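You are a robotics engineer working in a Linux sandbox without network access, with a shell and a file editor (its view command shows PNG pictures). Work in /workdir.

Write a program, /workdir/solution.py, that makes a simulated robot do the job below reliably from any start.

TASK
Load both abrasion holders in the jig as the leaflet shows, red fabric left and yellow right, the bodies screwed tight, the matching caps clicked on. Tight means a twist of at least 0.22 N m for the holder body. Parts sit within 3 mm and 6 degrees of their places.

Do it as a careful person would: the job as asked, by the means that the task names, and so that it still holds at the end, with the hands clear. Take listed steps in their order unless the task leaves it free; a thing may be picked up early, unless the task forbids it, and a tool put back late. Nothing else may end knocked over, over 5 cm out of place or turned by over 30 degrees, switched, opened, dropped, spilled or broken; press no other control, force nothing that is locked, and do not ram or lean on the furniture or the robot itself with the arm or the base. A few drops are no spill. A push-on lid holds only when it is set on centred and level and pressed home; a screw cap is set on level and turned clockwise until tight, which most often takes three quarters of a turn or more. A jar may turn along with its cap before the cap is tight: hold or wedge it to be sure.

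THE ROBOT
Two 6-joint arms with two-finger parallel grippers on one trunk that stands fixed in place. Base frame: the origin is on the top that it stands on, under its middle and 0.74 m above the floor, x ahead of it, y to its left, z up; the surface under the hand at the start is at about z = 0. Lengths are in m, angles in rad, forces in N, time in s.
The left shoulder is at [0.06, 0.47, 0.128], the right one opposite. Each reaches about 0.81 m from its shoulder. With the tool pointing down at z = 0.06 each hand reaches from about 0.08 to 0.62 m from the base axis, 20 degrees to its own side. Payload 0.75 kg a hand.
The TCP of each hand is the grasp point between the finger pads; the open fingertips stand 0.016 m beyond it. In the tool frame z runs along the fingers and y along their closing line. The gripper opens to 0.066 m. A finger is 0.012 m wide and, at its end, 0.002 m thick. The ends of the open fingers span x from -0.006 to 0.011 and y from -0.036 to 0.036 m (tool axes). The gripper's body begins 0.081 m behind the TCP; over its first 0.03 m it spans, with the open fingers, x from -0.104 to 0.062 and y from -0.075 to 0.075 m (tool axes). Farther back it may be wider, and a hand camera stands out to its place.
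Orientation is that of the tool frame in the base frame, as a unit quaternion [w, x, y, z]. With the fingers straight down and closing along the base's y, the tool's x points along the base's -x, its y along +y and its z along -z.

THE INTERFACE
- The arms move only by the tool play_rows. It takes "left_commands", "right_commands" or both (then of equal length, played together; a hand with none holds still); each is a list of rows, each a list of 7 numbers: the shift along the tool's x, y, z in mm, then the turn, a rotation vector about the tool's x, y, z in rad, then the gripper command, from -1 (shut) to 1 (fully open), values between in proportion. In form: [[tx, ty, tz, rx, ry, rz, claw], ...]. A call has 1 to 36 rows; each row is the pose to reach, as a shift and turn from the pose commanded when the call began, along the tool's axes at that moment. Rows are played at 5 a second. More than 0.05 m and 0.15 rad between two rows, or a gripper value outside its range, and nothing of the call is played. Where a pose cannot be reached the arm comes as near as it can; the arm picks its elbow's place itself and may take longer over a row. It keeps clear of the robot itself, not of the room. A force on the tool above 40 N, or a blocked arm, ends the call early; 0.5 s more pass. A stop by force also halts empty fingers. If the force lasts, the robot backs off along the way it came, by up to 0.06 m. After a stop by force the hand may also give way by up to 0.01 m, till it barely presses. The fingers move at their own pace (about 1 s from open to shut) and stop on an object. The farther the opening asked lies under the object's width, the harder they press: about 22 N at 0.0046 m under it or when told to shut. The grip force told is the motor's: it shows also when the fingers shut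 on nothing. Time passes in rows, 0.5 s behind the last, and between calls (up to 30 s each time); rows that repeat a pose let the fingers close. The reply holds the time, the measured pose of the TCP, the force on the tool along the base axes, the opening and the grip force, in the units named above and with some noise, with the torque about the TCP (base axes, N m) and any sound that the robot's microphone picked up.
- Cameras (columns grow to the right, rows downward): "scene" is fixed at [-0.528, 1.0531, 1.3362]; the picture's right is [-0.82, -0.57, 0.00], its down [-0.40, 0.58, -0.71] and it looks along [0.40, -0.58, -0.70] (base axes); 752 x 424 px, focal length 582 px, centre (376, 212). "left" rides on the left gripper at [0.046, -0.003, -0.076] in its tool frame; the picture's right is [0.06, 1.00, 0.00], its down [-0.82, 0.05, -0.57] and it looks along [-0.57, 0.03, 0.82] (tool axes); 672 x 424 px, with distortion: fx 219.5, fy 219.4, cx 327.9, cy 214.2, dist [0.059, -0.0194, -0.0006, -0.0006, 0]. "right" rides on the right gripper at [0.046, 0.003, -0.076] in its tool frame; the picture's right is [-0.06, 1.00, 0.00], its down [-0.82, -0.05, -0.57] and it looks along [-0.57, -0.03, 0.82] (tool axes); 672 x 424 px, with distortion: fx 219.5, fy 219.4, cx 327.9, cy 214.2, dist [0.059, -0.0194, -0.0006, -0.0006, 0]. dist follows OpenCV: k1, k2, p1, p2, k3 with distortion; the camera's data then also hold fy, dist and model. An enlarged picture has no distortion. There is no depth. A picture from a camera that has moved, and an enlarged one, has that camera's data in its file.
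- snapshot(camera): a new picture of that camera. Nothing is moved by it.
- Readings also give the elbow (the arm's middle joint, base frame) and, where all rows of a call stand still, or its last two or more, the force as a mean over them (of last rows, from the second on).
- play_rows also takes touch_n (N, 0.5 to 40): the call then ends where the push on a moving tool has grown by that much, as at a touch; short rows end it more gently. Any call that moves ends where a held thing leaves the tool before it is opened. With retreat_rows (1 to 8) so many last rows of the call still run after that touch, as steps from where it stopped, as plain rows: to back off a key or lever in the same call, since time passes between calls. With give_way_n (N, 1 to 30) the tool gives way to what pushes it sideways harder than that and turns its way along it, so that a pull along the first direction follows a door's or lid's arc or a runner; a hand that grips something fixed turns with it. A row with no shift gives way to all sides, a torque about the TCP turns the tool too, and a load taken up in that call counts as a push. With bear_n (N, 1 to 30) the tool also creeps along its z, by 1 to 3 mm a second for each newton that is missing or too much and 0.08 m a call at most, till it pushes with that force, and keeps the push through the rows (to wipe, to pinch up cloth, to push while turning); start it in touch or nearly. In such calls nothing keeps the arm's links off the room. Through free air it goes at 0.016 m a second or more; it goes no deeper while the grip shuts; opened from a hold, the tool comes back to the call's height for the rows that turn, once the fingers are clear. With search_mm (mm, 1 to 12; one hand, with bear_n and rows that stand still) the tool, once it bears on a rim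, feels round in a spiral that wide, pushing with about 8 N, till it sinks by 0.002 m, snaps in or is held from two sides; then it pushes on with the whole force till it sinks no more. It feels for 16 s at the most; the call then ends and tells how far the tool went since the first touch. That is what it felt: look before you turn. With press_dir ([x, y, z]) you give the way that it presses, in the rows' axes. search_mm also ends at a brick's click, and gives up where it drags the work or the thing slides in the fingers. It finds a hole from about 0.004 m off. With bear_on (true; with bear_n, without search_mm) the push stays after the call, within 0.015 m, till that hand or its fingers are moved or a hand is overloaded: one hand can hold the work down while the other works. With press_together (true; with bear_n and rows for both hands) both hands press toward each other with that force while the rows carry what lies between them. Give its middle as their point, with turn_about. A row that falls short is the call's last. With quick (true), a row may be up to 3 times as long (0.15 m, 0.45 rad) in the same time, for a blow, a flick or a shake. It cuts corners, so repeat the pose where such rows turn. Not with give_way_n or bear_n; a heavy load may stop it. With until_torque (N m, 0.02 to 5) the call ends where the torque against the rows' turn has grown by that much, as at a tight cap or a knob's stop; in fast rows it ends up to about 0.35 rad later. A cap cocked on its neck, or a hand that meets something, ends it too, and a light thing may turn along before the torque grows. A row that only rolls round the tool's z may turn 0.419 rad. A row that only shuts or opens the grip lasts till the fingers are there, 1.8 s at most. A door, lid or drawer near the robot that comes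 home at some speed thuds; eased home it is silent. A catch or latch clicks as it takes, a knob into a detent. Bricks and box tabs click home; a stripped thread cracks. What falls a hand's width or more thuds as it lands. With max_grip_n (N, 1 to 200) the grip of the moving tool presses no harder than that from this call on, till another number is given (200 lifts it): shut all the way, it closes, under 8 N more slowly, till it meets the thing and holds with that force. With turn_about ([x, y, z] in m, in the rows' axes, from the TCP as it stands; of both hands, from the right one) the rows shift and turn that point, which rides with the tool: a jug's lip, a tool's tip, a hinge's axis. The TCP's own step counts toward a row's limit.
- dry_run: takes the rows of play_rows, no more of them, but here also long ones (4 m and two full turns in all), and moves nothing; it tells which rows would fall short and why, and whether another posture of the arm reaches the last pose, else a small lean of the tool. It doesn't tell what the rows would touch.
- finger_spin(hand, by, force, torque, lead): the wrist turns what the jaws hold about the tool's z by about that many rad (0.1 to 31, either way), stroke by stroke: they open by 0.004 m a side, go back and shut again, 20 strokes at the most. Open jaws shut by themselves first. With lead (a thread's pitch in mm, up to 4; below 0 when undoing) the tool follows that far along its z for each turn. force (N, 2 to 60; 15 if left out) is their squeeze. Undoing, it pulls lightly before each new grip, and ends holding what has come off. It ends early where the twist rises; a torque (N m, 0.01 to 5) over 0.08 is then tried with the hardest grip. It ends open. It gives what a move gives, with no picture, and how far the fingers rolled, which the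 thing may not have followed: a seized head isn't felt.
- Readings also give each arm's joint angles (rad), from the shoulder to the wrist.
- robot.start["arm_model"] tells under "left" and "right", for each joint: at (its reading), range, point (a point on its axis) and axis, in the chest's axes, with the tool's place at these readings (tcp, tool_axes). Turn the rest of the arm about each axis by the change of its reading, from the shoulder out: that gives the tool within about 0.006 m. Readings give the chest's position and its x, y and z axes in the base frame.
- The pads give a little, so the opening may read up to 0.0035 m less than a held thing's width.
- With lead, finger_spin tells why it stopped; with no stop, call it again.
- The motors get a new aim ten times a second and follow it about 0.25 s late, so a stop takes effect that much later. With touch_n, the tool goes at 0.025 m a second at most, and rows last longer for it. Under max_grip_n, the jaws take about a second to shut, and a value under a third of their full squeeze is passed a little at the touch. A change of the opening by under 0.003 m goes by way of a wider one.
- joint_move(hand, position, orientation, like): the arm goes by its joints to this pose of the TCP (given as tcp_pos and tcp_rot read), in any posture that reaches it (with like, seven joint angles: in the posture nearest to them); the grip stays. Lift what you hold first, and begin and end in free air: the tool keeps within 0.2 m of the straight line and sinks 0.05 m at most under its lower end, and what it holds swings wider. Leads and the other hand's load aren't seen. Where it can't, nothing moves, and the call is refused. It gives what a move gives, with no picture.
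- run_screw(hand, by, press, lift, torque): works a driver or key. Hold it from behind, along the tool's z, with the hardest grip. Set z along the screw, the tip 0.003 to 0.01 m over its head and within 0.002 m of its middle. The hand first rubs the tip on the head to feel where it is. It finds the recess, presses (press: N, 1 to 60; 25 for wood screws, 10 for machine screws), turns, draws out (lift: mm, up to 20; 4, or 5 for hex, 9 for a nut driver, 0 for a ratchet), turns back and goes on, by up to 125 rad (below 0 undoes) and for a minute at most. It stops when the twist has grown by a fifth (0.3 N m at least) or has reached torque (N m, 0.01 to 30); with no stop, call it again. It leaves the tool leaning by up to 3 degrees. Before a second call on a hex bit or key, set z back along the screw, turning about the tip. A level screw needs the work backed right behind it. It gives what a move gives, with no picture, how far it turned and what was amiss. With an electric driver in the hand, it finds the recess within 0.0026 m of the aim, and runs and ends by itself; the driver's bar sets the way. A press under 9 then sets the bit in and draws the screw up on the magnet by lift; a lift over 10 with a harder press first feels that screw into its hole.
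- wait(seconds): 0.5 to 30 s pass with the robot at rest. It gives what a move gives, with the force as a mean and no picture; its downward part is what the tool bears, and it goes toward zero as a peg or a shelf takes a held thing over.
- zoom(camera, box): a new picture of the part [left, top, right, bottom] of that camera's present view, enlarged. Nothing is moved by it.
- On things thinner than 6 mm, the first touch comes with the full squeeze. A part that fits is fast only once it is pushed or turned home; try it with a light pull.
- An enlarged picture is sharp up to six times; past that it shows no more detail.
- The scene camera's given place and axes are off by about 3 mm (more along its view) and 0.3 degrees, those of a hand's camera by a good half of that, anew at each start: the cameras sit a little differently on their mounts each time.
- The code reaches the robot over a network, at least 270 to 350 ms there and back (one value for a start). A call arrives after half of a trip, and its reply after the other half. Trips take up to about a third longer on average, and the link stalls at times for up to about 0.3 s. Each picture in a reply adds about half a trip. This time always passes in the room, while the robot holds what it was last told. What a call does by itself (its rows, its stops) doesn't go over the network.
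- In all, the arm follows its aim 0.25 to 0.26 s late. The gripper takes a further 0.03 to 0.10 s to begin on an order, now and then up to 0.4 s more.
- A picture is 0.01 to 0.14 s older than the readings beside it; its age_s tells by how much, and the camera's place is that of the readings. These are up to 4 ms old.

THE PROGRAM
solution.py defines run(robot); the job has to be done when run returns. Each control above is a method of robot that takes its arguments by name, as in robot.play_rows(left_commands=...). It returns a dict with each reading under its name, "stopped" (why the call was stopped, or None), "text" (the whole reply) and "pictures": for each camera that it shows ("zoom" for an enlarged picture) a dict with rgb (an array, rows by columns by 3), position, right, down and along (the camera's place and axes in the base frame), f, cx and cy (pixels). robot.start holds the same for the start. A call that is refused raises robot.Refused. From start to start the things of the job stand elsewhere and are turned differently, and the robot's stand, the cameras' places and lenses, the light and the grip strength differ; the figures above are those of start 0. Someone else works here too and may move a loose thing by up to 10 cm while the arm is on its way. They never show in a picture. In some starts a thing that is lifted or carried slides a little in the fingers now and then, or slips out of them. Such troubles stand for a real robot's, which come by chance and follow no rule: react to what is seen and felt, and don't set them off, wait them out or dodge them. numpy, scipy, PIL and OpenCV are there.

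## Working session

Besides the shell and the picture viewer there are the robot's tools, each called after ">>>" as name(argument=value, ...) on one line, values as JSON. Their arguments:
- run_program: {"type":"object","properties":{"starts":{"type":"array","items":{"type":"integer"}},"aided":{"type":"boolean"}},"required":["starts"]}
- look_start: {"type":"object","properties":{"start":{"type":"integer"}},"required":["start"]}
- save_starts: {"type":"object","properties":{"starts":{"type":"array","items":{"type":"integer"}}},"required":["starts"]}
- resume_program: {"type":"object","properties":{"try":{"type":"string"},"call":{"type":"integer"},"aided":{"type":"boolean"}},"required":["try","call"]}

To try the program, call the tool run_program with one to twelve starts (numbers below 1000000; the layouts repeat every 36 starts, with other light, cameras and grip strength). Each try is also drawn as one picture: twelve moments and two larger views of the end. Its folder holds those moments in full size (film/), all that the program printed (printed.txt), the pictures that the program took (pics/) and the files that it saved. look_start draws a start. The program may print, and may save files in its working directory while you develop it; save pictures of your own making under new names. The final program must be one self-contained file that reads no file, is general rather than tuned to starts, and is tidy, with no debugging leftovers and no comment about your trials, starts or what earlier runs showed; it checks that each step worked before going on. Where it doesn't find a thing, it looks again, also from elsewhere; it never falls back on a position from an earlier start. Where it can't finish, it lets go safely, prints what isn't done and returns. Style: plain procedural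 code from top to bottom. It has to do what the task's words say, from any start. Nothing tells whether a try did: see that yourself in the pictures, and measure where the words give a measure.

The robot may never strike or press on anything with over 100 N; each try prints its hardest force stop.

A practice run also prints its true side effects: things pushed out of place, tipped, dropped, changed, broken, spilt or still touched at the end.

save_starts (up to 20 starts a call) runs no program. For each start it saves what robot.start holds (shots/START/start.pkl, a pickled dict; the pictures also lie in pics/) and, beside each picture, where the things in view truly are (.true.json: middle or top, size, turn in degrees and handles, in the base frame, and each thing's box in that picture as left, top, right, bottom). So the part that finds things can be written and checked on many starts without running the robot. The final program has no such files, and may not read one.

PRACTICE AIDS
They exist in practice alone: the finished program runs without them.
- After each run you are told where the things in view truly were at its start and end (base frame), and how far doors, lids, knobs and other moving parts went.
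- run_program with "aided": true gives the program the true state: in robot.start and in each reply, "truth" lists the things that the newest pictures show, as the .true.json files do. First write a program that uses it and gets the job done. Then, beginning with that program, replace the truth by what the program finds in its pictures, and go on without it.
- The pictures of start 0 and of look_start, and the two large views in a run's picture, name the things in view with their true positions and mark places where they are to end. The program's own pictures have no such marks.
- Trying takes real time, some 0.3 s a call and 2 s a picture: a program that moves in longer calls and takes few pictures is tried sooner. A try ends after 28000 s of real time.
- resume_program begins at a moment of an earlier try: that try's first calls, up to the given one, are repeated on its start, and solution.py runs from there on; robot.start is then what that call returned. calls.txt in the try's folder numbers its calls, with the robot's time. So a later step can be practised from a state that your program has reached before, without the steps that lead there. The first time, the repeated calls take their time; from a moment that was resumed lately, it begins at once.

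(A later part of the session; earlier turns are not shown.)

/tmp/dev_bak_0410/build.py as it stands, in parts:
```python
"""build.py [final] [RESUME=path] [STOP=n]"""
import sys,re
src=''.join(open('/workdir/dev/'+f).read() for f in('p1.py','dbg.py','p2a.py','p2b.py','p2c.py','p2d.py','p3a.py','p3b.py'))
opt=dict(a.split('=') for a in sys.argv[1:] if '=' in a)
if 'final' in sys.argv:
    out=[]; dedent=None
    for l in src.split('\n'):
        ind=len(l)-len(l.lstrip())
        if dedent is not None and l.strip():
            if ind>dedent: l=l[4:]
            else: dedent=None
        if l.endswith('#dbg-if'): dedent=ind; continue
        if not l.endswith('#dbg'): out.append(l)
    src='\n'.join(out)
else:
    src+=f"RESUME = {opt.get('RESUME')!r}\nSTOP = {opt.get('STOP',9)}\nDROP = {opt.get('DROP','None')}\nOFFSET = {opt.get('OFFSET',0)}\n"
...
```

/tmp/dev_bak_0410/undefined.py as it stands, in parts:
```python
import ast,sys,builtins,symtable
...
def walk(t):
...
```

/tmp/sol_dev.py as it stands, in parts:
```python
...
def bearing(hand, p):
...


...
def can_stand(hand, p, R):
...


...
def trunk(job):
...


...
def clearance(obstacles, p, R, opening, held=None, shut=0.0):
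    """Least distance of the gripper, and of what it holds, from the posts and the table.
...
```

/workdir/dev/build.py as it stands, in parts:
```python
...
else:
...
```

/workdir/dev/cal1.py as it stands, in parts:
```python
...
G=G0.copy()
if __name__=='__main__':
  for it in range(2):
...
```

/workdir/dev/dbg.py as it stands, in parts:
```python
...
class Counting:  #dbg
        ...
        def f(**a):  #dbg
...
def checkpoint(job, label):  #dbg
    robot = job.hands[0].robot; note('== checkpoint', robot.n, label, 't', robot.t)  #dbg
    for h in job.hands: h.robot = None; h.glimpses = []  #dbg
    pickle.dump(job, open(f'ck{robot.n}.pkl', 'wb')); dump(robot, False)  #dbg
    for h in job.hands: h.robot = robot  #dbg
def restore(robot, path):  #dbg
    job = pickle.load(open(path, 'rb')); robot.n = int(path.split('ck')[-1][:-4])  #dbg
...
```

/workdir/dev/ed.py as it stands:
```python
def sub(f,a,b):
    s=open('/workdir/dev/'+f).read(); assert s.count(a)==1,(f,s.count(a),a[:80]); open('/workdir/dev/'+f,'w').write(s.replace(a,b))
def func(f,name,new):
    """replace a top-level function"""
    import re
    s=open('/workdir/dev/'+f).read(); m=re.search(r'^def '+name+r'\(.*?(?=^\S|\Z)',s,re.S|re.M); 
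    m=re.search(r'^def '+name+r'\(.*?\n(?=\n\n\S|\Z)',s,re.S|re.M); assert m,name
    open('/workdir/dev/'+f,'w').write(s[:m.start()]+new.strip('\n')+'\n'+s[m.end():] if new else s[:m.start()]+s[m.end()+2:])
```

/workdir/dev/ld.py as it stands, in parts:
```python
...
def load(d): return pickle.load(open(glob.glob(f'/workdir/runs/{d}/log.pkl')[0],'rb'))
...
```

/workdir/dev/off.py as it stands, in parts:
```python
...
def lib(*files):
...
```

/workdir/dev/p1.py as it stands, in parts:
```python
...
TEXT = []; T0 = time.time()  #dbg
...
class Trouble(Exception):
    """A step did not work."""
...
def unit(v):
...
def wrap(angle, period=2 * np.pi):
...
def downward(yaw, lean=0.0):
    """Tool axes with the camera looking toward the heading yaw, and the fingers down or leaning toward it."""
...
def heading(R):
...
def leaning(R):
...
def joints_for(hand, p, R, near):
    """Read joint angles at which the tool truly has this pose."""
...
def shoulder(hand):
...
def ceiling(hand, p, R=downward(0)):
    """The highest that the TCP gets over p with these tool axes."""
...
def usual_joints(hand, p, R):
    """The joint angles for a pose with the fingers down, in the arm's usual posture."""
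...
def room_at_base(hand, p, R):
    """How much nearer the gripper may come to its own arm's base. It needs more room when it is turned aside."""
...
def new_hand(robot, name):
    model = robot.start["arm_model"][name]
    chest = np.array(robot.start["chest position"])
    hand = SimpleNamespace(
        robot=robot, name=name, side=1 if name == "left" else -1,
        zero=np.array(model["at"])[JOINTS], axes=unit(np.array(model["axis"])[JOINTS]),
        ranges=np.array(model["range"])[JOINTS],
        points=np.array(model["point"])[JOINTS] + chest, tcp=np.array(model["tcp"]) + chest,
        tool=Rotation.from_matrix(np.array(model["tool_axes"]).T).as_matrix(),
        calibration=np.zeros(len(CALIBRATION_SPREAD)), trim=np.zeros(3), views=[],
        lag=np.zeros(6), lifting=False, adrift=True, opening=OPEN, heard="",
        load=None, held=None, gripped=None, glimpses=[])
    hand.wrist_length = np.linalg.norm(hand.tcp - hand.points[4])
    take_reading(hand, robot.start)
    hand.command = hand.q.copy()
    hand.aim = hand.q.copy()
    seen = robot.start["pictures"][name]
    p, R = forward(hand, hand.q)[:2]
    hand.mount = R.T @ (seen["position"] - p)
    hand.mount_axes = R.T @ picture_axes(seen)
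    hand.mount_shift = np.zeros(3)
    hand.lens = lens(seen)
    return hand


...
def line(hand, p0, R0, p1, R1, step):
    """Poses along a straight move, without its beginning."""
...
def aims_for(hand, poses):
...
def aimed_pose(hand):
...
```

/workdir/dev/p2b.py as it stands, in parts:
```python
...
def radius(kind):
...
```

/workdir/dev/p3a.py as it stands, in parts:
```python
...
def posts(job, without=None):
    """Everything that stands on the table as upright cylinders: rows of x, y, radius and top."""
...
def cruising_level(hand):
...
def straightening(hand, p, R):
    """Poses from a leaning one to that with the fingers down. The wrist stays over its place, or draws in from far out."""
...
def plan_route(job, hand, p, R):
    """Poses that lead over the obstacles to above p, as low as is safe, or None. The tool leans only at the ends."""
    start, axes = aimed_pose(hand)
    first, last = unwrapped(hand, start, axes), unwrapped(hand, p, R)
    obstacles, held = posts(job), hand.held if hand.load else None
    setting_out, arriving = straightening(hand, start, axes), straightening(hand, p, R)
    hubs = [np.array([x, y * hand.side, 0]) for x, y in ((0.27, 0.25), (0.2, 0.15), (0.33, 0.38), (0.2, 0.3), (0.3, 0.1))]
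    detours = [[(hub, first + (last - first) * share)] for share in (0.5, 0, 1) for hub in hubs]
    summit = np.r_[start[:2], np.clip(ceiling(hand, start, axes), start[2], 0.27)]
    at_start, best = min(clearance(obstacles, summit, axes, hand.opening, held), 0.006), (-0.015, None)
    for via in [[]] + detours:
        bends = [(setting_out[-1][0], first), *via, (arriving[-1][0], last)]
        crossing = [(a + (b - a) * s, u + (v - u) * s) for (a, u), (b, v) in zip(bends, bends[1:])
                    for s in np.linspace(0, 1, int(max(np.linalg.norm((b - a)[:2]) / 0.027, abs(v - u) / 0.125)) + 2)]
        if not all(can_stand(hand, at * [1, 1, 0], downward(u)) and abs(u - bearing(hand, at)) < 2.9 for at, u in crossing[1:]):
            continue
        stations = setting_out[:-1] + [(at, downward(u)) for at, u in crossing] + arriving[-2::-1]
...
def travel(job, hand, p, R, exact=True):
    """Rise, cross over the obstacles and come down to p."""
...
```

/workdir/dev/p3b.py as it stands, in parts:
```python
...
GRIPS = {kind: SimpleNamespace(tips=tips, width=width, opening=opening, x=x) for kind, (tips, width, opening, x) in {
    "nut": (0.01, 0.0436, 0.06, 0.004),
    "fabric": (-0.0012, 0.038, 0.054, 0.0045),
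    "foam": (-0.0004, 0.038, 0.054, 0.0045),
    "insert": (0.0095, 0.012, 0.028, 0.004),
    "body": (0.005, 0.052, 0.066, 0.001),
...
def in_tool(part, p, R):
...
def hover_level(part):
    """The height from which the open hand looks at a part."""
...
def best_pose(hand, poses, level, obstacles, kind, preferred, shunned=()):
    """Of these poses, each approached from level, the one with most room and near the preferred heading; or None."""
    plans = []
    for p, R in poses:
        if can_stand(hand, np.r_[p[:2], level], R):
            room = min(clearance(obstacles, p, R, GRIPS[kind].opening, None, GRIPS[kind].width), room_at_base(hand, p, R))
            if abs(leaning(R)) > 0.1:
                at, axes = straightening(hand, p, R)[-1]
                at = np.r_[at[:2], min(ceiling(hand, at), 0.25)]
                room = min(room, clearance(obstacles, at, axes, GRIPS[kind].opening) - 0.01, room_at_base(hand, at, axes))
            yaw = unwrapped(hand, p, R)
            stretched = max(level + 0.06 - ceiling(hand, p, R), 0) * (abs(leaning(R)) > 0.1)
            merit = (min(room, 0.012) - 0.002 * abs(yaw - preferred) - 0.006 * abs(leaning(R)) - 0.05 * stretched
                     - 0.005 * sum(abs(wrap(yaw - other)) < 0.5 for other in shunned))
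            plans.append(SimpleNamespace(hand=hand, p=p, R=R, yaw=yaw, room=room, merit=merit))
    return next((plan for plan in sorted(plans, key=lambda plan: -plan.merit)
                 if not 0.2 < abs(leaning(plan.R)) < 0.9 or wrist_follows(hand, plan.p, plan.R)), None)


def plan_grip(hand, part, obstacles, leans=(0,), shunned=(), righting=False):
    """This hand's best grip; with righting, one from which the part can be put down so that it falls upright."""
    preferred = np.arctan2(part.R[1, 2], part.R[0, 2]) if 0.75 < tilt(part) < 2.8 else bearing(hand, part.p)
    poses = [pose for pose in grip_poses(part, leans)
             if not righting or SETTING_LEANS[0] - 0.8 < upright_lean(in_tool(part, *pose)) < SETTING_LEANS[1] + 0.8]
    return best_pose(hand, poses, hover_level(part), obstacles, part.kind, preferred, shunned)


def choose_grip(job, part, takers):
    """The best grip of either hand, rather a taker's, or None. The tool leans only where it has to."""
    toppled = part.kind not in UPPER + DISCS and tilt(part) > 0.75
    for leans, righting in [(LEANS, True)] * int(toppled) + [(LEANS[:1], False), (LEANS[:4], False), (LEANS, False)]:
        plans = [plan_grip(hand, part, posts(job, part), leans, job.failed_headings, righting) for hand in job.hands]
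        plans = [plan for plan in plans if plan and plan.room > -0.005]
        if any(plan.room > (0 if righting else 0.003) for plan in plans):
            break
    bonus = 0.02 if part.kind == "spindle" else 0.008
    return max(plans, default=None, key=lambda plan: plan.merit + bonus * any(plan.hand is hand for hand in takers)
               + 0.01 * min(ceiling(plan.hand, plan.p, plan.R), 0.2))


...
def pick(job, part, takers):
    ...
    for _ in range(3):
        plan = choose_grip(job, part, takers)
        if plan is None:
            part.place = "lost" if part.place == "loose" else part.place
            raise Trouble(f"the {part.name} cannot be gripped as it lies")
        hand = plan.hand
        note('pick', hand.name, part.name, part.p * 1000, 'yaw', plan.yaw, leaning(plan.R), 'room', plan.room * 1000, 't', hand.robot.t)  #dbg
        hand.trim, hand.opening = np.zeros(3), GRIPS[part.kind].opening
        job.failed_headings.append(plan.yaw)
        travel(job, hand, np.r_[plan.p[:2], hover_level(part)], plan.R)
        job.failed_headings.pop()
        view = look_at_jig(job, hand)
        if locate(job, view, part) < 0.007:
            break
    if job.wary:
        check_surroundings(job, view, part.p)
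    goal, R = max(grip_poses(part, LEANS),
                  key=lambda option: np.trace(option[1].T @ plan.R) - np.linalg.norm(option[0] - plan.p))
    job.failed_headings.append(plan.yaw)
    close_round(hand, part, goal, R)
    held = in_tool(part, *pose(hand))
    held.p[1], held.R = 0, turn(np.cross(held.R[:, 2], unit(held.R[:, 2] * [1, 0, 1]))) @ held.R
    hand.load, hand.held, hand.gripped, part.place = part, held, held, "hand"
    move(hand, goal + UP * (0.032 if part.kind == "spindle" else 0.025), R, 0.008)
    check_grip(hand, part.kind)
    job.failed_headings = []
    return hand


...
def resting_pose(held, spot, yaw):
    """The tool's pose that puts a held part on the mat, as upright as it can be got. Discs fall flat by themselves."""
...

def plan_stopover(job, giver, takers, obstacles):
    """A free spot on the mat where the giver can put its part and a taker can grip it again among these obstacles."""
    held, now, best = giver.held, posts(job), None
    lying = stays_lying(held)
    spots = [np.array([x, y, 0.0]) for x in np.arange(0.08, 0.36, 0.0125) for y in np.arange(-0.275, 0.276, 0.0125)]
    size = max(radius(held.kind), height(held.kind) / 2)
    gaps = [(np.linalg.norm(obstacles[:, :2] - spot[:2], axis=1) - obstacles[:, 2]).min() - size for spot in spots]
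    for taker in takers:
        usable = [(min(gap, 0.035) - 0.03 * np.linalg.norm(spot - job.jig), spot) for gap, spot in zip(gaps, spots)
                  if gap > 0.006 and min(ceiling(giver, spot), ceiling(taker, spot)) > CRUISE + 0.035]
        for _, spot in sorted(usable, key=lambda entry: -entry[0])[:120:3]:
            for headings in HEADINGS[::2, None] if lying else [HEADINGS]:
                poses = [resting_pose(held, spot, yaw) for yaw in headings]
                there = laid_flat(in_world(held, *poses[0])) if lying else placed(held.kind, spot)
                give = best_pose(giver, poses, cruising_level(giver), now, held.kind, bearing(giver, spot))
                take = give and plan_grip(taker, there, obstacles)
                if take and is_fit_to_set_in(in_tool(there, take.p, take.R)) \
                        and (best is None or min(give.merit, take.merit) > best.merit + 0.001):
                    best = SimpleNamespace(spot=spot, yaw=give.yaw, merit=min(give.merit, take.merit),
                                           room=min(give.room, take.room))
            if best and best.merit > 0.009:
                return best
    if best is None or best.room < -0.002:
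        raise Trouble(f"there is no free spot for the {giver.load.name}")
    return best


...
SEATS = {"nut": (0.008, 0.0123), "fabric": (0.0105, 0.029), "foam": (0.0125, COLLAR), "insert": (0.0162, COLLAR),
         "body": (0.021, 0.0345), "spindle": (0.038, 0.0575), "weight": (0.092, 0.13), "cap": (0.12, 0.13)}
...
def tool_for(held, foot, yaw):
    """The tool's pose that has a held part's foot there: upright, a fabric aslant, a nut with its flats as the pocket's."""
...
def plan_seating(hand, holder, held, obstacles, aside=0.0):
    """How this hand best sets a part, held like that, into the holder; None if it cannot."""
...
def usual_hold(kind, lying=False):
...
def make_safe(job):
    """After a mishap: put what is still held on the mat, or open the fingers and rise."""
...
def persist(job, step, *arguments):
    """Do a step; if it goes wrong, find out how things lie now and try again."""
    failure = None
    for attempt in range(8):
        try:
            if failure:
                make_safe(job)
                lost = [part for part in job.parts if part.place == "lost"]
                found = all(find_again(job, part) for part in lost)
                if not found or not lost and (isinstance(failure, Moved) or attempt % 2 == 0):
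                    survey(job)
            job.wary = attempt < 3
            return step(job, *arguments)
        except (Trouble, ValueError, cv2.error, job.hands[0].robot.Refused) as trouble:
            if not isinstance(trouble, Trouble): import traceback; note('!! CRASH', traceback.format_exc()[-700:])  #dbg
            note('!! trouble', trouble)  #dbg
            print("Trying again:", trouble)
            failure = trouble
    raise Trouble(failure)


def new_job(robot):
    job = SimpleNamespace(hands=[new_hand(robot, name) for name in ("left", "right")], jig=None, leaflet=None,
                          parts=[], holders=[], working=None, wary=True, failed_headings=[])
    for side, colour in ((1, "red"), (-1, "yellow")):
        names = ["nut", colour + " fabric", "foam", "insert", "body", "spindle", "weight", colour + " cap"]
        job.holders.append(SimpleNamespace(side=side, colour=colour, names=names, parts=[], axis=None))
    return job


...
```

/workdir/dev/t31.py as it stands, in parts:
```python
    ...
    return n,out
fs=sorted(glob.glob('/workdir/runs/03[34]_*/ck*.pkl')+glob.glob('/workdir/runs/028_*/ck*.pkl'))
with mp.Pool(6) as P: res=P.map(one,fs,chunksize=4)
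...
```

```bash
cd /workdir/dev; cat > /tmp/e.py <<'E'
from ed import *
sub('p3b.py','''            print("Trying again:", trouble)
''','')
sub('p3b.py','''            if failure:
                make_safe(job)
''','''            if failure:
                print("Trying again:", failure)
                make_safe(job)
''')
E
PYTHONPATH=.:$PYTHONPATH python /tmp/e.py
cat > t32.py <<'E'
"""dead-end fuzz: parts shifted by up to 10 cm: grip, route in, route out with the load, stopover"""
from off import *
import pickle,copy,sys,multiprocessing as mp,zlib
S=lib('p1.py','dbg.py','p2a.py','p2b.py','p2c.py','p2d.py','p3a.py','p3b.py')
def put(h,p,R):
    q=S.usual_joints(h,*[(np.r_[a[:2],min(p[2],S.ceiling(h,a,b))],b) for a,b in S.straightening(h,p,R)[-1:]][0])
    h.aim=h.q=h.command=S.joints_for(h,p,R,q)
def route(job,h,p,R):
    S.TEXT.clear(); r=S.plan_route(job,h,p,R)
    if r is None: raise S.Trouble('no way')
    poses=[S.aimed_pose(h)]
    for i,(at,axes) in enumerate(r):
        high=max(poses[0][0][2]-0.015*i,p[2]-0.015*(len(r)-1-i))
        at=np.r_[at[:2],max(at[2],min(high,S.ceiling(h,at,axes)))]
        poses+=S.line(h,*poses[-1],at,axes,0.04)
    poses+=S.line(h,*poses[-1],p,R,0.025)
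    h.aim=h.q=h.command=S.aims_for(h,poses[1:])[-1]
    if S.TEXT and float(S.TEXT[-1].split()[-1])<-10: return S.TEXT[-1]
def one(f):
    out=[]; rng=np.random.default_rng(zlib.crc32(f.encode())+int(sys.argv[1]))
    try: job=pickle.load(open(f,'rb'))
    except Exception as e: return 0,[]
    job.failed_headings=[]
    holder=min(job.holders,key=lambda h:len(h.parts)); name=holder.names[len(holder.parts)]; kind=name.split()[-1]
    c=[p for p in job.parts if p.name==name and p.place=='mat']
    if not c or kind in('fabric','foam','spindle'): return 0,[]
    part=max(c,key=lambda p:p.p[1]*holder.side); obs=S.posts(job,part)
    for _ in range(50):
        a=rng.uniform(0,6.3); p=part.p+np.r_[np.cos(a),np.sin(a),0]*rng.uniform(.04,.1)
        if (np.linalg.norm(obs[:,:2]-p[:2],axis=1)-obs[:,2]).min()>S.radius(kind)+0.012: break
    else: return 0,[]
    part.p=p; tag=(f.split('runs/')[1],name,(p[:2]*1000).round().tolist()); stage='?'
    for h in job.hands: h.load=None; h.trim=np.zeros(3); h.opening=S.OPEN; put(h,np.array([0.27,0.42*h.side,0.17]),S.downward(-0.3*h.side))
    try:
        for rep in range(3):
            stage='takers'
            takers=[h for h in job.hands if S.plan_seating(h,holder,S.usual_hold(kind),S.posts(job,part))]
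            plan=S.choose_grip(job,part,takers)
            if plan is None: raise S.Trouble('no grip')
            h=plan.hand; h.opening=S.GRIPS[kind].opening; stage=f'in {h.name} room {plan.room*1000:.0f} lean {S.leaning(plan.R):.2f}'
            if plan.room<0: out.append(tag+(stage,))
            t=route(job,h,np.r_[plan.p[:2],S.hover_level(part)],plan.R)
            if t: out.append(tag+(stage,t))
            h.aim=S.joints_for(h,plan.p+S.UP*0.025,plan.R,h.aim)
            h.held=S.in_tool(part,plan.p,plan.R); h.load=part; part.place='hand'
            seat=S.plan_seating(h,holder,h.held,S.posts(job))
            if seat:
                stage='to seat '+stage; t=route(job,h,*S.tool_for(h.held,np.r_[holder.axis,S.SEATS[kind][1]+0.016],seat.yaw))
                if t: out.append(tag+(stage,t))
                break
            stage='stopover '+stage; st=S.plan_stopover(job,h,takers,S.posts(job)); p,R=S.resting_pose(h.held,st.spot,st.yaw)
            t=route(job,h,np.r_[p[:2],S.cruising_level(h)],R)
            if t: out.append(tag+(stage,t))
            h.load=None; part.place='mat'; part.p=st.spot; stage='park '+stage
            t=route(job,h,np.array([0.27,0.42*h.side,0.17]),S.downward(-0.3*h.side))
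        else: out.append(tag+('loops',))
    except S.Trouble as e: out.append(tag+(stage,str(e)))
    return 1,out
fs=sorted(glob.glob('/workdir/runs/03[34]_*/ck*.pkl')+glob.glob('/workdir/runs/028_*/ck*.pkl'))
if __name__=='__main__':
    with mp.Pool(2) as P: res=P.map(one,fs,chunksize=4)
    print(len(fs),sum(n for n,_ in res))
    for _,o in res:
        for l in o: print(l)
E
time timeout 570 python t32.py 0 | tail -40
```

```text
365 227
('028_start108/ck599.pkl', 'red cap', [185.0, -28.0], 'in right room -0 lean 0.55')
('033_start182/ck624.pkl', 'yellow cap', [60.0, 92.0], 'in right room 15 lean -0.00', 'no way')
('034_start234/ck44.pkl', 'nut', [-48.0, 112.0], 'in left room 11 lean -0.00', 'no way')
real	1m5.385s
user	2m7.859s
sys	0m0.211s
```

```bash
cd /workdir/dev; grep -n "def dark_posts" -A22 p2c.py; sed -n 190,350p p3a.py
```

```text
105:def dark_posts(job):
106-    """The trunk, the arms' bases and the rack as upright cylinders: rows of x, y, radius and top."""
107-    rows = [[*trunk(job), 0.06, 0.04], [*(trunk(job) - [0.01, 0]), 0.035, 0.6]]
108-    for hand in job.hands:
109-        rows += [[*shoulder(hand), r, top] for r, top in ((0.105, 0.02), (0.07, 0.09), (0.05, 0.15))]
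110-    rows += [[*(job.jig[:2] + [RACK, y]), 0.02, RACK_TOP] for y in np.linspace(-0.17, 0.17, 30)]
111-    rows += [[*(job.jig[:2] + [RACK, y]), PEDESTAL_RADIUS, PEDESTAL_TOP] for y in PEDESTALS]
112-    return rows + [[*(job.jig[:2] + [RACK, y]), 0.012, 0.026] for y in SOCKETS]
113-
114-
115-def tint(job, view, colour):
116-    """Where the view shows a colour. Black says little on what is dark anyway."""
117-    prepare(view)
118-    if colour != "black":
119-        return view.colours[colour]
120-    shapes = [cylinder(r, up) + [x, y, 0] for x, y, r, up in dark_posts(job)]
121-    return view.colours[colour] * (1 - 0.7 * cover(view, shapes))
122-
123-
124-def open_mat(job, view):
125-    """Where the view is not hidden by the fingers and their load, the leaflet or the parts that are off the mat."""
126-    shapes = part_shapes([part for part in job.parts if part.place not in ("mat", "hand", "lost")] + view.load)
127-    return off_leaflet(job, view) * (1 - cover(view, shapes))
            recalibrate(hand)
        if mounted and len(hand.views) >= 5:
            break
    if len(hand.views) < 3:
        raise Trouble(f"the {hand.name} camera does not make out the jig")
    for view in views:
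        (view.p, view.R), view.tool = camera_pose(hand, view.q), true_pose(hand, view.q)
    return [views[0], views[-1]]


def survey_views(job, hand, places):
    views = []
    hand.trim, hand.opening = np.zeros(3), 0.0
    for x, y, z, yaw in places:
        p = np.array([x, y * hand.side, z])
        p[2] = min(z, ceiling(hand, p) - 0.005)
        R = downward(yaw * hand.side)
        make_way(job, hand)
        if job.leaflet is None:
            move(hand, p, R, 0.04)
        elif plan_route(job, hand, p, R):
            travel(job, hand, p, R, exact=False)
        else:
            continue
        views.append(look(hand))
    return views


# Poses (x, y, z, heading) from which the left camera searches its half of the table; the right one mirrors them.
SURVEYS = ([(0.08, 0.22, 0.27, 0), (0.2, 0.24, 0.27, -0.6), (0.3, 0.28, 0.27, 0), (0.43, 0.28, 0.27, 0)],
           [(0.36, 0.1, 0.2, -0.8), (0.2, 0.08, 0.2, -1.5), (0.1, 0.25, 0.2, -1.6), (0.22, 0.36, 0.2, 1.2),
            (0.36, 0.36, 0.2, 1.0), (0.42, 0.25, 0.22, -1.0)])


def survey(job, views=()):
    """Find all parts that are not in the jig yet, looking from more places if some are missing."""
    views, found, searched = list(views), [], 0
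    before = [part for part in job.parts if part.place not in ("jig", "unchecked", "loose")]
    known = [part for part in job.parts if part.place in ("jig", "unchecked", "loose")]
    wanted = without([name for holder in job.holders for name in holder.names], known)
    for places in SURVEYS:
        for hand in sorted(job.hands, key=lambda hand: hand is not job.working):
            views += survey_views(job, hand, places)
        if job.leaflet is None:
            job.leaflet = find_leaflet(views, job.jig)
        job.parts = known + rack_parts(job, views, wanted)
        loose = without(wanted, job.parts[len(known):])
        for view in views[searched:]:
            found += sightings(job, view, set(loose) & set(LOOKS), view.p, 0.06 + 1.05 * view.p[2])
        searched = len(views)
        job.parts += tally(found, loose)
        note('survey', len(job.parts), [(p.name, *(p.p[:2] * 1000).astype(int).tolist(), round(float(getattr(p, 'votes', 0)), 1)) for p in job.parts if p.place == 'mat'])  #dbg
        missing = without(wanted, job.parts[len(known):])
        if not missing:
            break
    for part in job.parts[len(known):]:
        moves = [np.linalg.norm(old.p - part.p) for old in before if old.name == part.name and old.place != "lost"]
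        fell = any(old.name == part.name and old.place == "lost" for old in before)
        if part.place == "mat" and fell and min(moves, default=1.0) > 0.01:
            look_into(job, part, part)
    for name in missing:
        search_table(job, views, name, before)


def without(names, parts):
    names = list(names)
    for part in parts:
        if part.name in names:
            names.remove(part.name)
    return names


def search_table(job, views, name, before):
    """Search the views for a part that neither stands on the mat nor lies in the rack, first where one has gone."""
    part = placed(LOOKS[name][0] if name in LOOKS else name, np.zeros(3))
    part.name, part.place = name, "lost"
    gone = [old.p for old in before if old.name == name
            and all(np.linalg.norm(old.p - new.p) > 0.01 for new in job.parts if new.name == name)]
    tiles = [np.array([x, y, 0.0]) for x in (0.06, 0.26, 0.46) for y in np.linspace(-0.5, 0.5, 6)]
    doubtful = []
    for middle in gone + sorted(tiles, key=lambda tile: np.linalg.norm(tile - (gone + [job.jig])[0])):
        nearest = sorted(views, key=lambda view: np.linalg.norm((view.p + 0.25 * view.p[2] * view.R[:, 2] - middle)[:2]))
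        seen = spot_part(job, nearest[:3], part, posts(job), middle, 0.11)
        if seen and 0.35 < seen.score <= 0.65:
            doubtful.append(seen)
        elif seen and seen.score > 0.65 and look_into(job, part, seen):
            return job.parts.append(part)
    if any(look_into(job, part, seen) for seen in sorted(doubtful, key=lambda seen: -seen.score)[:4]):
        job.parts.append(part)


def views_of(job, spot, level, size=None):
    """Pictures of a spot from three sides, from this level or as low as is safe; enlarged if its size is given."""
    hand = min(job.hands, key=lambda hand: max(np.linalg.norm(spot[:2] - shoulder(hand)), 0.48) - 0.02 * (hand is job.working))
    make_way(job, hand)
    views, obstacles = [], posts(job)
    for aside in (-1.1, 0.0, 1.1):
        R = downward(bearing(hand, spot) + aside)
        places = (np.r_[(spot + R[:, 0] * back)[:2], z] for back in np.arange(0.02 if size else 0.0, 0.25, 0.015)
                  for z in level + np.array([0, -1, 1, -2, 2, -3, 3, 4, 5]) * 0.015 if z > CRUISE + TIP + 0.01)
        p = next((p for p in places if can_stand(hand, p + UP * 0.005, R) and clearance(obstacles, p, R, OPEN) > 0.02), None)
        hand.trim, hand.opening = np.zeros(3), OPEN
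        if p is not None and plan_route(job, hand, p, R):
            travel(job, hand, p, R, exact=False)
            view = look_at_jig(job, hand)
            views.append(look_closely(hand, spot, size) if size else view)
    LOG.append(dict(kind='find', views=[v.index for v in views], spot=spot, size=size, job=pickle.dumps(SimpleNamespace(jig=job.jig, parts=job.parts, obstacles=obstacles))))  #dbg
    return views


def look_into(job, part, seen):
    """Look closely at what may be the part; if it is, take over its pose. Returns whether it is."""
    part.p, part.R = seen.p, seen.R
    middle = centre(seen)
    views = views_of(job, middle, middle[2] + 0.06, 0.012 + max(radius(part.kind), height(part.kind) / 2))
    seen = spot_part(job, views, part, posts(job, part), middle, 0.012) if views else None
    if seen is None or seen.score < 0.34:
        return False
    if is_wrong_way_round(views, seen) if part.kind == "cap" else part.kind in TWO_SIDED and seen.R[2, 2] < 0:
        seen = flipped(seen)
    part.p, part.R, part.place = seen.p, seen.R, "loose"
    if part.name in LOOKS and part.R[2, 2] > 0.995 and part.p[2] < 0.003 and is_on_mat(job, part.p, radius(part.kind)):
        part.p[2], part.R, part.place = 0.0, turn(UP * np.arctan2(part.R[1, 0], part.R[0, 0])), "mat"
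    note('found', part.name, part.place, centre(part) * 1000, part.R[:, 2], [(t['centre'], t['tilt']) for t in getattr(job.hands[0].robot, 'truth', []) if part.kind in t['name'] and np.hypot(*(np.array(t['centre'][:2]) - part.p[:2])) < 0.15])  #dbg
    return True


def find_again(job, part):
    """Search for a part round where it was last. Returns whether it was found."""
    middle = centre(part)
    views = views_of(job, middle, 0.15)
    seen = spot_part(job, views, part, posts(job, part), middle, 0.12) if views else None
    return seen is not None and seen.score > 0.3 and look_into(job, part, seen)


def look_at_jig(job, hand):
    """A picture whose pose, and with it the arm's, is set right by the jig if that is near."""
    view = look(hand)
    if np.linalg.norm((view.tool[0] - job.jig)[:2]) < 0.2:
        covered = cover(view, part_shapes([part for part in job.parts if part.place not in ("hand", "lost")] + view.load))
        seen = fit_jig(view, job.jig, (4, 2, 2), np.array([0.001] * 3 + [0.003] * 3), covered=covered)
        if seen is not None:
            tip = view.tool[0] + view.tool[1][:, 2] * TIP
            change = seen.p + seen.R @ view.R.T @ (tip - view.p) - tip
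            hand.trim = hand.trim + change
            view.p, view.tool = view.p + change, pose(hand)
            note('   trim', hand.trim * 1000)  #dbg
    return view


def strays(job, view, names, middle, reach, without=None):
    """Parts of these names that clearly show round middle, where no part is known to be."""
    return [seen for seen in tally(sightings(job, view, set(names), middle, reach), names) if seen.score > 0.6
            and all(np.linalg.norm((seen.p - part.p)[:2]) > 0.012 + 0.5 * radius(part.kind)
                    for part in job.parts if part is not without)]


def check_surroundings(job, view, middle):
    """Make sure that nothing has been put down near middle since the table was searched."""
    for seen in strays(job, view, [part.name for part in job.parts if part.place == "mat"], middle, 0.12):
        note('   surprise', view.index, seen.name, seen.p * 1000, seen.score)  #dbg
```

```bash
cd /workdir/dev; cat > /tmp/d.py <<'E'
import sys; sys.argv=['x','0']; sys.path.insert(0,'/workdir/dev')
from t32 import *
job=pickle.load(open('/workdir/runs/034_start234/ck44.pkl','rb')); job.failed_headings=[]
part=max([p for p in job.parts if p.name=='nut'],key=lambda p:p.p[1]); part.p=np.array([-0.048,0.112,0])
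for h in job.hands: h.load=None; h.trim=np.zeros(3); h.opening=0.06; put(h,np.array([0.27,0.42*h.side,0.17]),S.downward(-0.3*h.side))
h=job.hands[0]
plan=S.choose_grip(job,part,[h]); print(plan.yaw,S.bearing(h,plan.p),plan.room,S.trunk(job))
p=np.r_[plan.p[:2],S.hover_level(part)]; obs=S.posts(job)
for z in (0.03,0.065,0.1,0.2): print(z,S.clearance(obs,np.r_[p[:2],z],plan.R,0.06))
start=S.aimed_pose(h)[0]
for s in np.linspace(0,1,12):
    at=start+(p-start)*s; at[2]=0.1; print(at.round(3),S.can_stand(h,at*[1,1,0],plan.R),round(S.clearance(obs,at,plan.R,0.06),3),round(plan.yaw-S.bearing(h,at),2))
E
python /tmp/d.py
```

```text
-4.1887902047863905 -1.8973046280827814 0.011524786423210615 [0.01207266 0.01675054]
0.03 0.0006999999977281828
0.065 0.011524786423210615
0.1 0.011524786423210615
0.2 0.011524786423210615
[0.27 0.42 0.1 ] True 0.029 -3.86
[0.241 0.392 0.1  ] True 0.023 -3.67
[0.212 0.365 0.1  ] False 0.023 -3.46
[0.183 0.337 0.1  ] False 0.029 -3.24
[0.154 0.309 0.1  ] False 0.038 -3.03
[0.125 0.282 0.1  ] False 0.048 -2.85
[0.095 0.254 0.1  ] True 0.06 -2.7
[0.066 0.226 0.1  ] True 0.083 -2.58
[0.037 0.199 0.1  ] True 0.053 -2.49
[0.008 0.171 0.1  ] True 0.031 -2.41
[-0.021  0.143  0.1  ] True 0.021 -2.34
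[-0.05   0.115  0.1  ] True 0.012 -2.29
```

```bash
cd /workdir/dev; grep -n "failed_headings\|shunned" p3?.py | cut -c1-170; cat > /tmp/e.py <<'E'
from ed import *
sub('p3a.py','''    hubs = [np.array([x, y * hand.side, 0]) for x, y in ((0.27, 0.25), (0.2, 0.15), (0.33, 0.38), (0.2, 0.3), (0.3, 0.1))]
''','''    hubs = [np.array([x, y * hand.side, 0])
            for x, y in ((0.27, 0.25), (0.2, 0.15), (0.33, 0.38), (0.2, 0.3), (0.3, 0.1), (0.08, 0.26))]
''')
sub('p3b.py','''                     - 0.005 * sum(abs(wrap(yaw - other)) < 0.5 for other in shunned))''','''                     - sum(0.003 + 0.005 * (abs(wrap(yaw - other)) < 0.5) for other in shunned))''')
sub('p3b.py','''def plan_grip(hand, part, obstacles, leans=(0,), shunned=(), righting=False):''','''def plan_grip(hand, part, obstacles, leans=(0,), righting=False):''')
sub('p3b.py','''obstacles, part.kind, preferred, shunned)''','''obstacles, part.kind, preferred, hand.failed_headings)''')
sub('p3b.py','''leans, job.failed_headings, righting)''','''leans, righting)''')
sub('p3b.py','''        job.failed_headings.append(plan.yaw)
        travel(job, hand, np.r_[plan.p[:2], hover_level(part)], plan.R)
        job.failed_headings.pop()
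''','''        hand.failed_headings.append(plan.yaw)
        travel(job, hand, np.r_[plan.p[:2], hover_level(part)], plan.R)
        hand.failed_headings.pop()
''')
sub('p3b.py','''    job.failed_headings.append(plan.yaw)
    close_round''','''    hand.failed_headings.append(plan.yaw)
    close_round''')
sub('p3b.py','''    job.failed_headings = []
    return hand''','''    for either in job.hands:
        either.failed_headings = []
    return hand''')
sub('p3b.py','''working=None, wary=True, failed_headings=[])''','''working=None, wary=True)''')
sub('p1.py','''load=None, held=None, gripped=None, glimpses=[])''','''load=None, held=None, gripped=None, glimpses=[], failed_headings=[])''')
sub('dbg.py','''    for h in job.hands: h.robot = robot  #dbg
    return job''','''    for h in job.hands: h.robot = robot; h.failed_headings = []  #dbg
    return job''')
E
PYTHONPATH=.:$PYTHONPATH python /tmp/e.py; sed -i 's/    job.failed_headings=\[\]/    for h in job.hands: h.failed_headings=[]/' t32.py; sed -i 's/    holder=min(job.holders,key=lambda h:len(h.parts)); name/    for h in job.hands: h.failed_headings=[]\n&/' t31.py;  for s in 0 1 2 3 4 5; do timeout 200 python t32.py $s | tail -20; done
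```

```text
p3b.py:87:def best_pose(hand, poses, level, obstacles, kind, preferred, shunned=()):
p3b.py:100:                     - 0.005 * sum(abs(wrap(yaw - other)) < 0.5 for other in shunned))
p3b.py:106:def plan_grip(hand, part, obstacles, leans=(0,), shunned=(), righting=False):
p3b.py:111:    return best_pose(hand, poses, hover_level(part), obstacles, part.kind, preferred, shunned)
p3b.py:118:        plans = [plan_grip(hand, part, posts(job, part), leans, job.failed_headings, righting) for hand in job.hands]
p3b.py:196:        job.failed_headings.append(plan.yaw)
p3b.py:198:        job.failed_headings.pop()
p3b.py:206:    job.failed_headings.append(plan.yaw)
p3b.py:213:    job.failed_headings = []
p3b.py:794:                          parts=[], holders=[], working=None, wary=True, failed_headings=[])
365 227
('028_start108/ck599.pkl', 'red cap', [185.0, -28.0], 'in right room -0 lean 0.55')
('033_start182/ck624.pkl', 'yellow cap', [60.0, 92.0], 'in right room 15 lean -0.00', 'no way')
365 227
365 227
365 227
('033_start189/ck616.pkl', 'weight', [77.0, 89.0], 'in right room 15 lean -0.00', '   tight route -10.05')
('034_start229/ck75.pkl', 'nut', [-8.0, -113.0], 'in left room 7 lean -0.00', 'no way')
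365 227
('028_start88/ck519.pkl', 'red cap', [301.0, -62.0], 'to seat in right room 3 lean -0.35', '   tight route -12.18')
('033_start182/ck624.pkl', 'yellow cap', [71.0, 101.0], 'in right room 16 lean -0.00', 'no way')
('034_start234/ck44.pkl', 'nut', [-44.0, 106.0], 'in right room 4 lean -0.00', 'no way')
365 227
('028_start111/ck472.pkl', 'weight', [63.0, -123.0], 'in left room 13 lean -0.00', 'no way')
```

```bash
cd /workdir/dev; grep -n "def trunk" -A4 p2c.py; grep -n "room_at_base\|trunk(" p*.py | cut -c1-150; cat > /tmp/e.py <<'E'
from ed import *
func('p1.py','room_at_base','''def room_at_base(hand, p, R):
    """How much nearer the gripper may come to its own arm's base, and the forearm to the trunk that it passes."""
    aside = abs(wrap(heading(R) - bearing(hand, p)))
    room = np.linalg.norm((p - 0.035 * R[:, 2])[:2] - shoulder(hand)) - 0.14 - 0.04 * min(aside, 1)
    arm, to_trunk = (p - hand.wrist_length * R[:, 2])[:2] - shoulder(hand), -hand.points[1][:2]
    if 0 < to_trunk @ arm < arm @ arm:
        room = min(room, np.linalg.norm(to_trunk - unit(arm) * (to_trunk @ unit(arm))) - 0.085)
    return room
''')
E
PYTHONPATH=.:$PYTHONPATH python /tmp/e.py;  for s in 0 3 4 5 6 7; do timeout 200 python t32.py $s | tail -20; done
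```

```text
277:def trunk(job):
278-    return np.mean([hand.calibration[8:10] for hand in job.hands], 0)
p1.py:149:def room_at_base(hand, p, R):
p1.py:156:    return (p[2] <= ceiling(hand, p, R) and room_at_base(hand, p, R) > -0.012
p2c.py:107:    rows = [[*trunk(job), 0.06, 0.04], [*(trunk(job) - [0.01, 0]), 0.035, 0.6]]
p2c.py:136:            np.linalg.norm(p[:2] - trunk(job)) - 0.05]
p2c.py:277:def trunk(job):
p3b.py:92:            room = min(clearance(obstacles, p, R, GRIPS[kind].opening, None, GRIPS[kind].width), room_at_base(hand, p, R))
p3b.py:96:                room = min(room, clearance(obstacles, at, axes, GRIPS[kind].opening) - 0.01, room_at_base(hand, at, axes))
365 227
('028_start108/ck599.pkl', 'red cap', [185.0, -28.0], 'in right room -0 lean 0.55')
365 227
365 227
('028_start88/ck519.pkl', 'red cap', [301.0, -62.0], 'to seat in right room 3 lean -0.35', '   tight route -12.18')
365 227
365 227
('028_start89/ck251.pkl', 'insert', [452.0, -11.0], 'in right room -1 lean 0.30')
365 227
```

```bash
cd /workdir/dev; python build.py final OUT=/tmp/final.py; python undefined.py /tmp/final.py | grep -v "unused local"; awk 'length>120 {print FNR": "length": "$0}' /tmp/final.py; timeout 300 python t31.py ./ | tail
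```

```text
2405 lines
undefined part in top
unused ['run']
140: 123:     return joints_for(hand, p, R, np.array([-hand.side * toward, 0.4, 1.1, 0, 1.3, hand.side * wrap(heading(R) - toward)]))
316: 125:         hand.lag = np.clip(hand.lag + (hand.q - goal) * (0.9 if miss > 0.005 else 0.5 if attempt < 2 else 0.35), -0.04, 0.04)
504: 123:         pixels, across, offsets, steps = edge_profiles(shifted(view, x), view.rgb.max(2), points, tangents, normals, width)
530: 123:         x, r, information = robust_fit(lambda x: ((project(shifted(view, x), points[good]) - found) * across[good]).sum(1),
609: 123:     "spindle": [(0, 0), (4.95, 0), (4.95, 49.5), (8.9, 49.5), (8.9, 53), (4.9, 54.3), (4.9, 90.4), (3.8, 92.2), (0, 92.2)],
793: 123:             grid = np.stack(np.meshgrid(*[np.arange(-int(n), int(n) + 1) * reach / 12 for n in counts]), -1).reshape(-1, 3)
869: 121:         score = cv2.filter2D(cv2.warpAffine(pale, spin, pale.shape[::-1], flags=cv2.INTER_LINEAR | cv2.WARP_INVERSE_MAP),
1097: 126:     return turn((unit(about) if np.linalg.norm(about) > 1e-6 else np.array([1.0, 0, 0])) * np.arccos(np.clip(axis[2], -1, 1)))
1141: 124:         points, tangents = part_edges(other, view.p, [each for each in others if each is not other and each.place == "jig"])
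1148: 123:     """How strongly, from 0 to 5, the view shows new edges of eight directions, and the colour, at each place of a grid."""
1302: 122:     gap = min(np.maximum(aside - obstacles[:, 2, None, None], level - obstacles[:, 3, None, None]).min(), level[6:].min())
1317: 123:     """Poses from a leaning one to that with the fingers down. The wrist stays over its place, or draws in from far out."""
1328: 128:     way = [(np.r_[at[:2], min(max(p[2], 0.16), ceiling(hand, at, axes))], axes) for at, axes in straightening(hand, p, R)[::-1]]
1353: 128:         if not all(can_stand(hand, at * [1, 1, 0], downward(u)) and abs(u - bearing(hand, at)) < 2.9 for at, u in crossing[1:]):
1516: 121:         nearest = sorted(views, key=lambda view: np.linalg.norm((view.p + 0.25 * view.p[2] * view.R[:, 2] - middle)[:2]))
1528: 127:     hand = min(job.hands, key=lambda hand: max(np.linalg.norm(spot[:2] - shoulder(hand)), 0.48) - 0.02 * (hand is job.working))
1535: 125:         p = next((p for p in places if can_stand(hand, p + UP * 0.005, R) and clearance(obstacles, p, R, OPEN) > 0.02), None)
1572: 122:         covered = cover(view, part_shapes([part for part in job.parts if part.place not in ("hand", "lost")] + view.load))
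1684: 122:             room = min(clearance(obstacles, p, R, GRIPS[kind].opening, None, GRIPS[kind].width), room_at_base(hand, p, R))
1688: 122:                 room = min(room, clearance(obstacles, at, axes, GRIPS[kind].opening) - 0.01, room_at_base(hand, at, axes))
1829: 129:     starts = [(angle, shift) for angle in np.linspace(-0.3, 0.3, 13 if kind == "spindle" else 5) for shift in (0, -0.007, 0.007)]
1896: 122:     return placed(part.kind, np.r_[centre(part)[:2], radius(part.kind)] - axis * height(part.kind) / 2, axes_toward(axis))
1956: 124:     """The tool's pose that has a held part's foot there: upright, a fabric aslant, a nut with its flats as the pocket's."""
1979: 125:     plan = best_pose(hand, poses, poses[0][0][2] - foot[2] + entry + 0.016, obstacles, held.kind, -0.8 * holder.side + aside)
2119: 126:     """Lead the closed fingertips through these points, bearing on what is there. Returns how far above the last they stay."""
365 1707
('033_start182/ck603.pkl', 'left', 'red cap', 0.07, np.float64(1.05), np.float64(-0.023), 'out', ['   tight route -7.84'])
```

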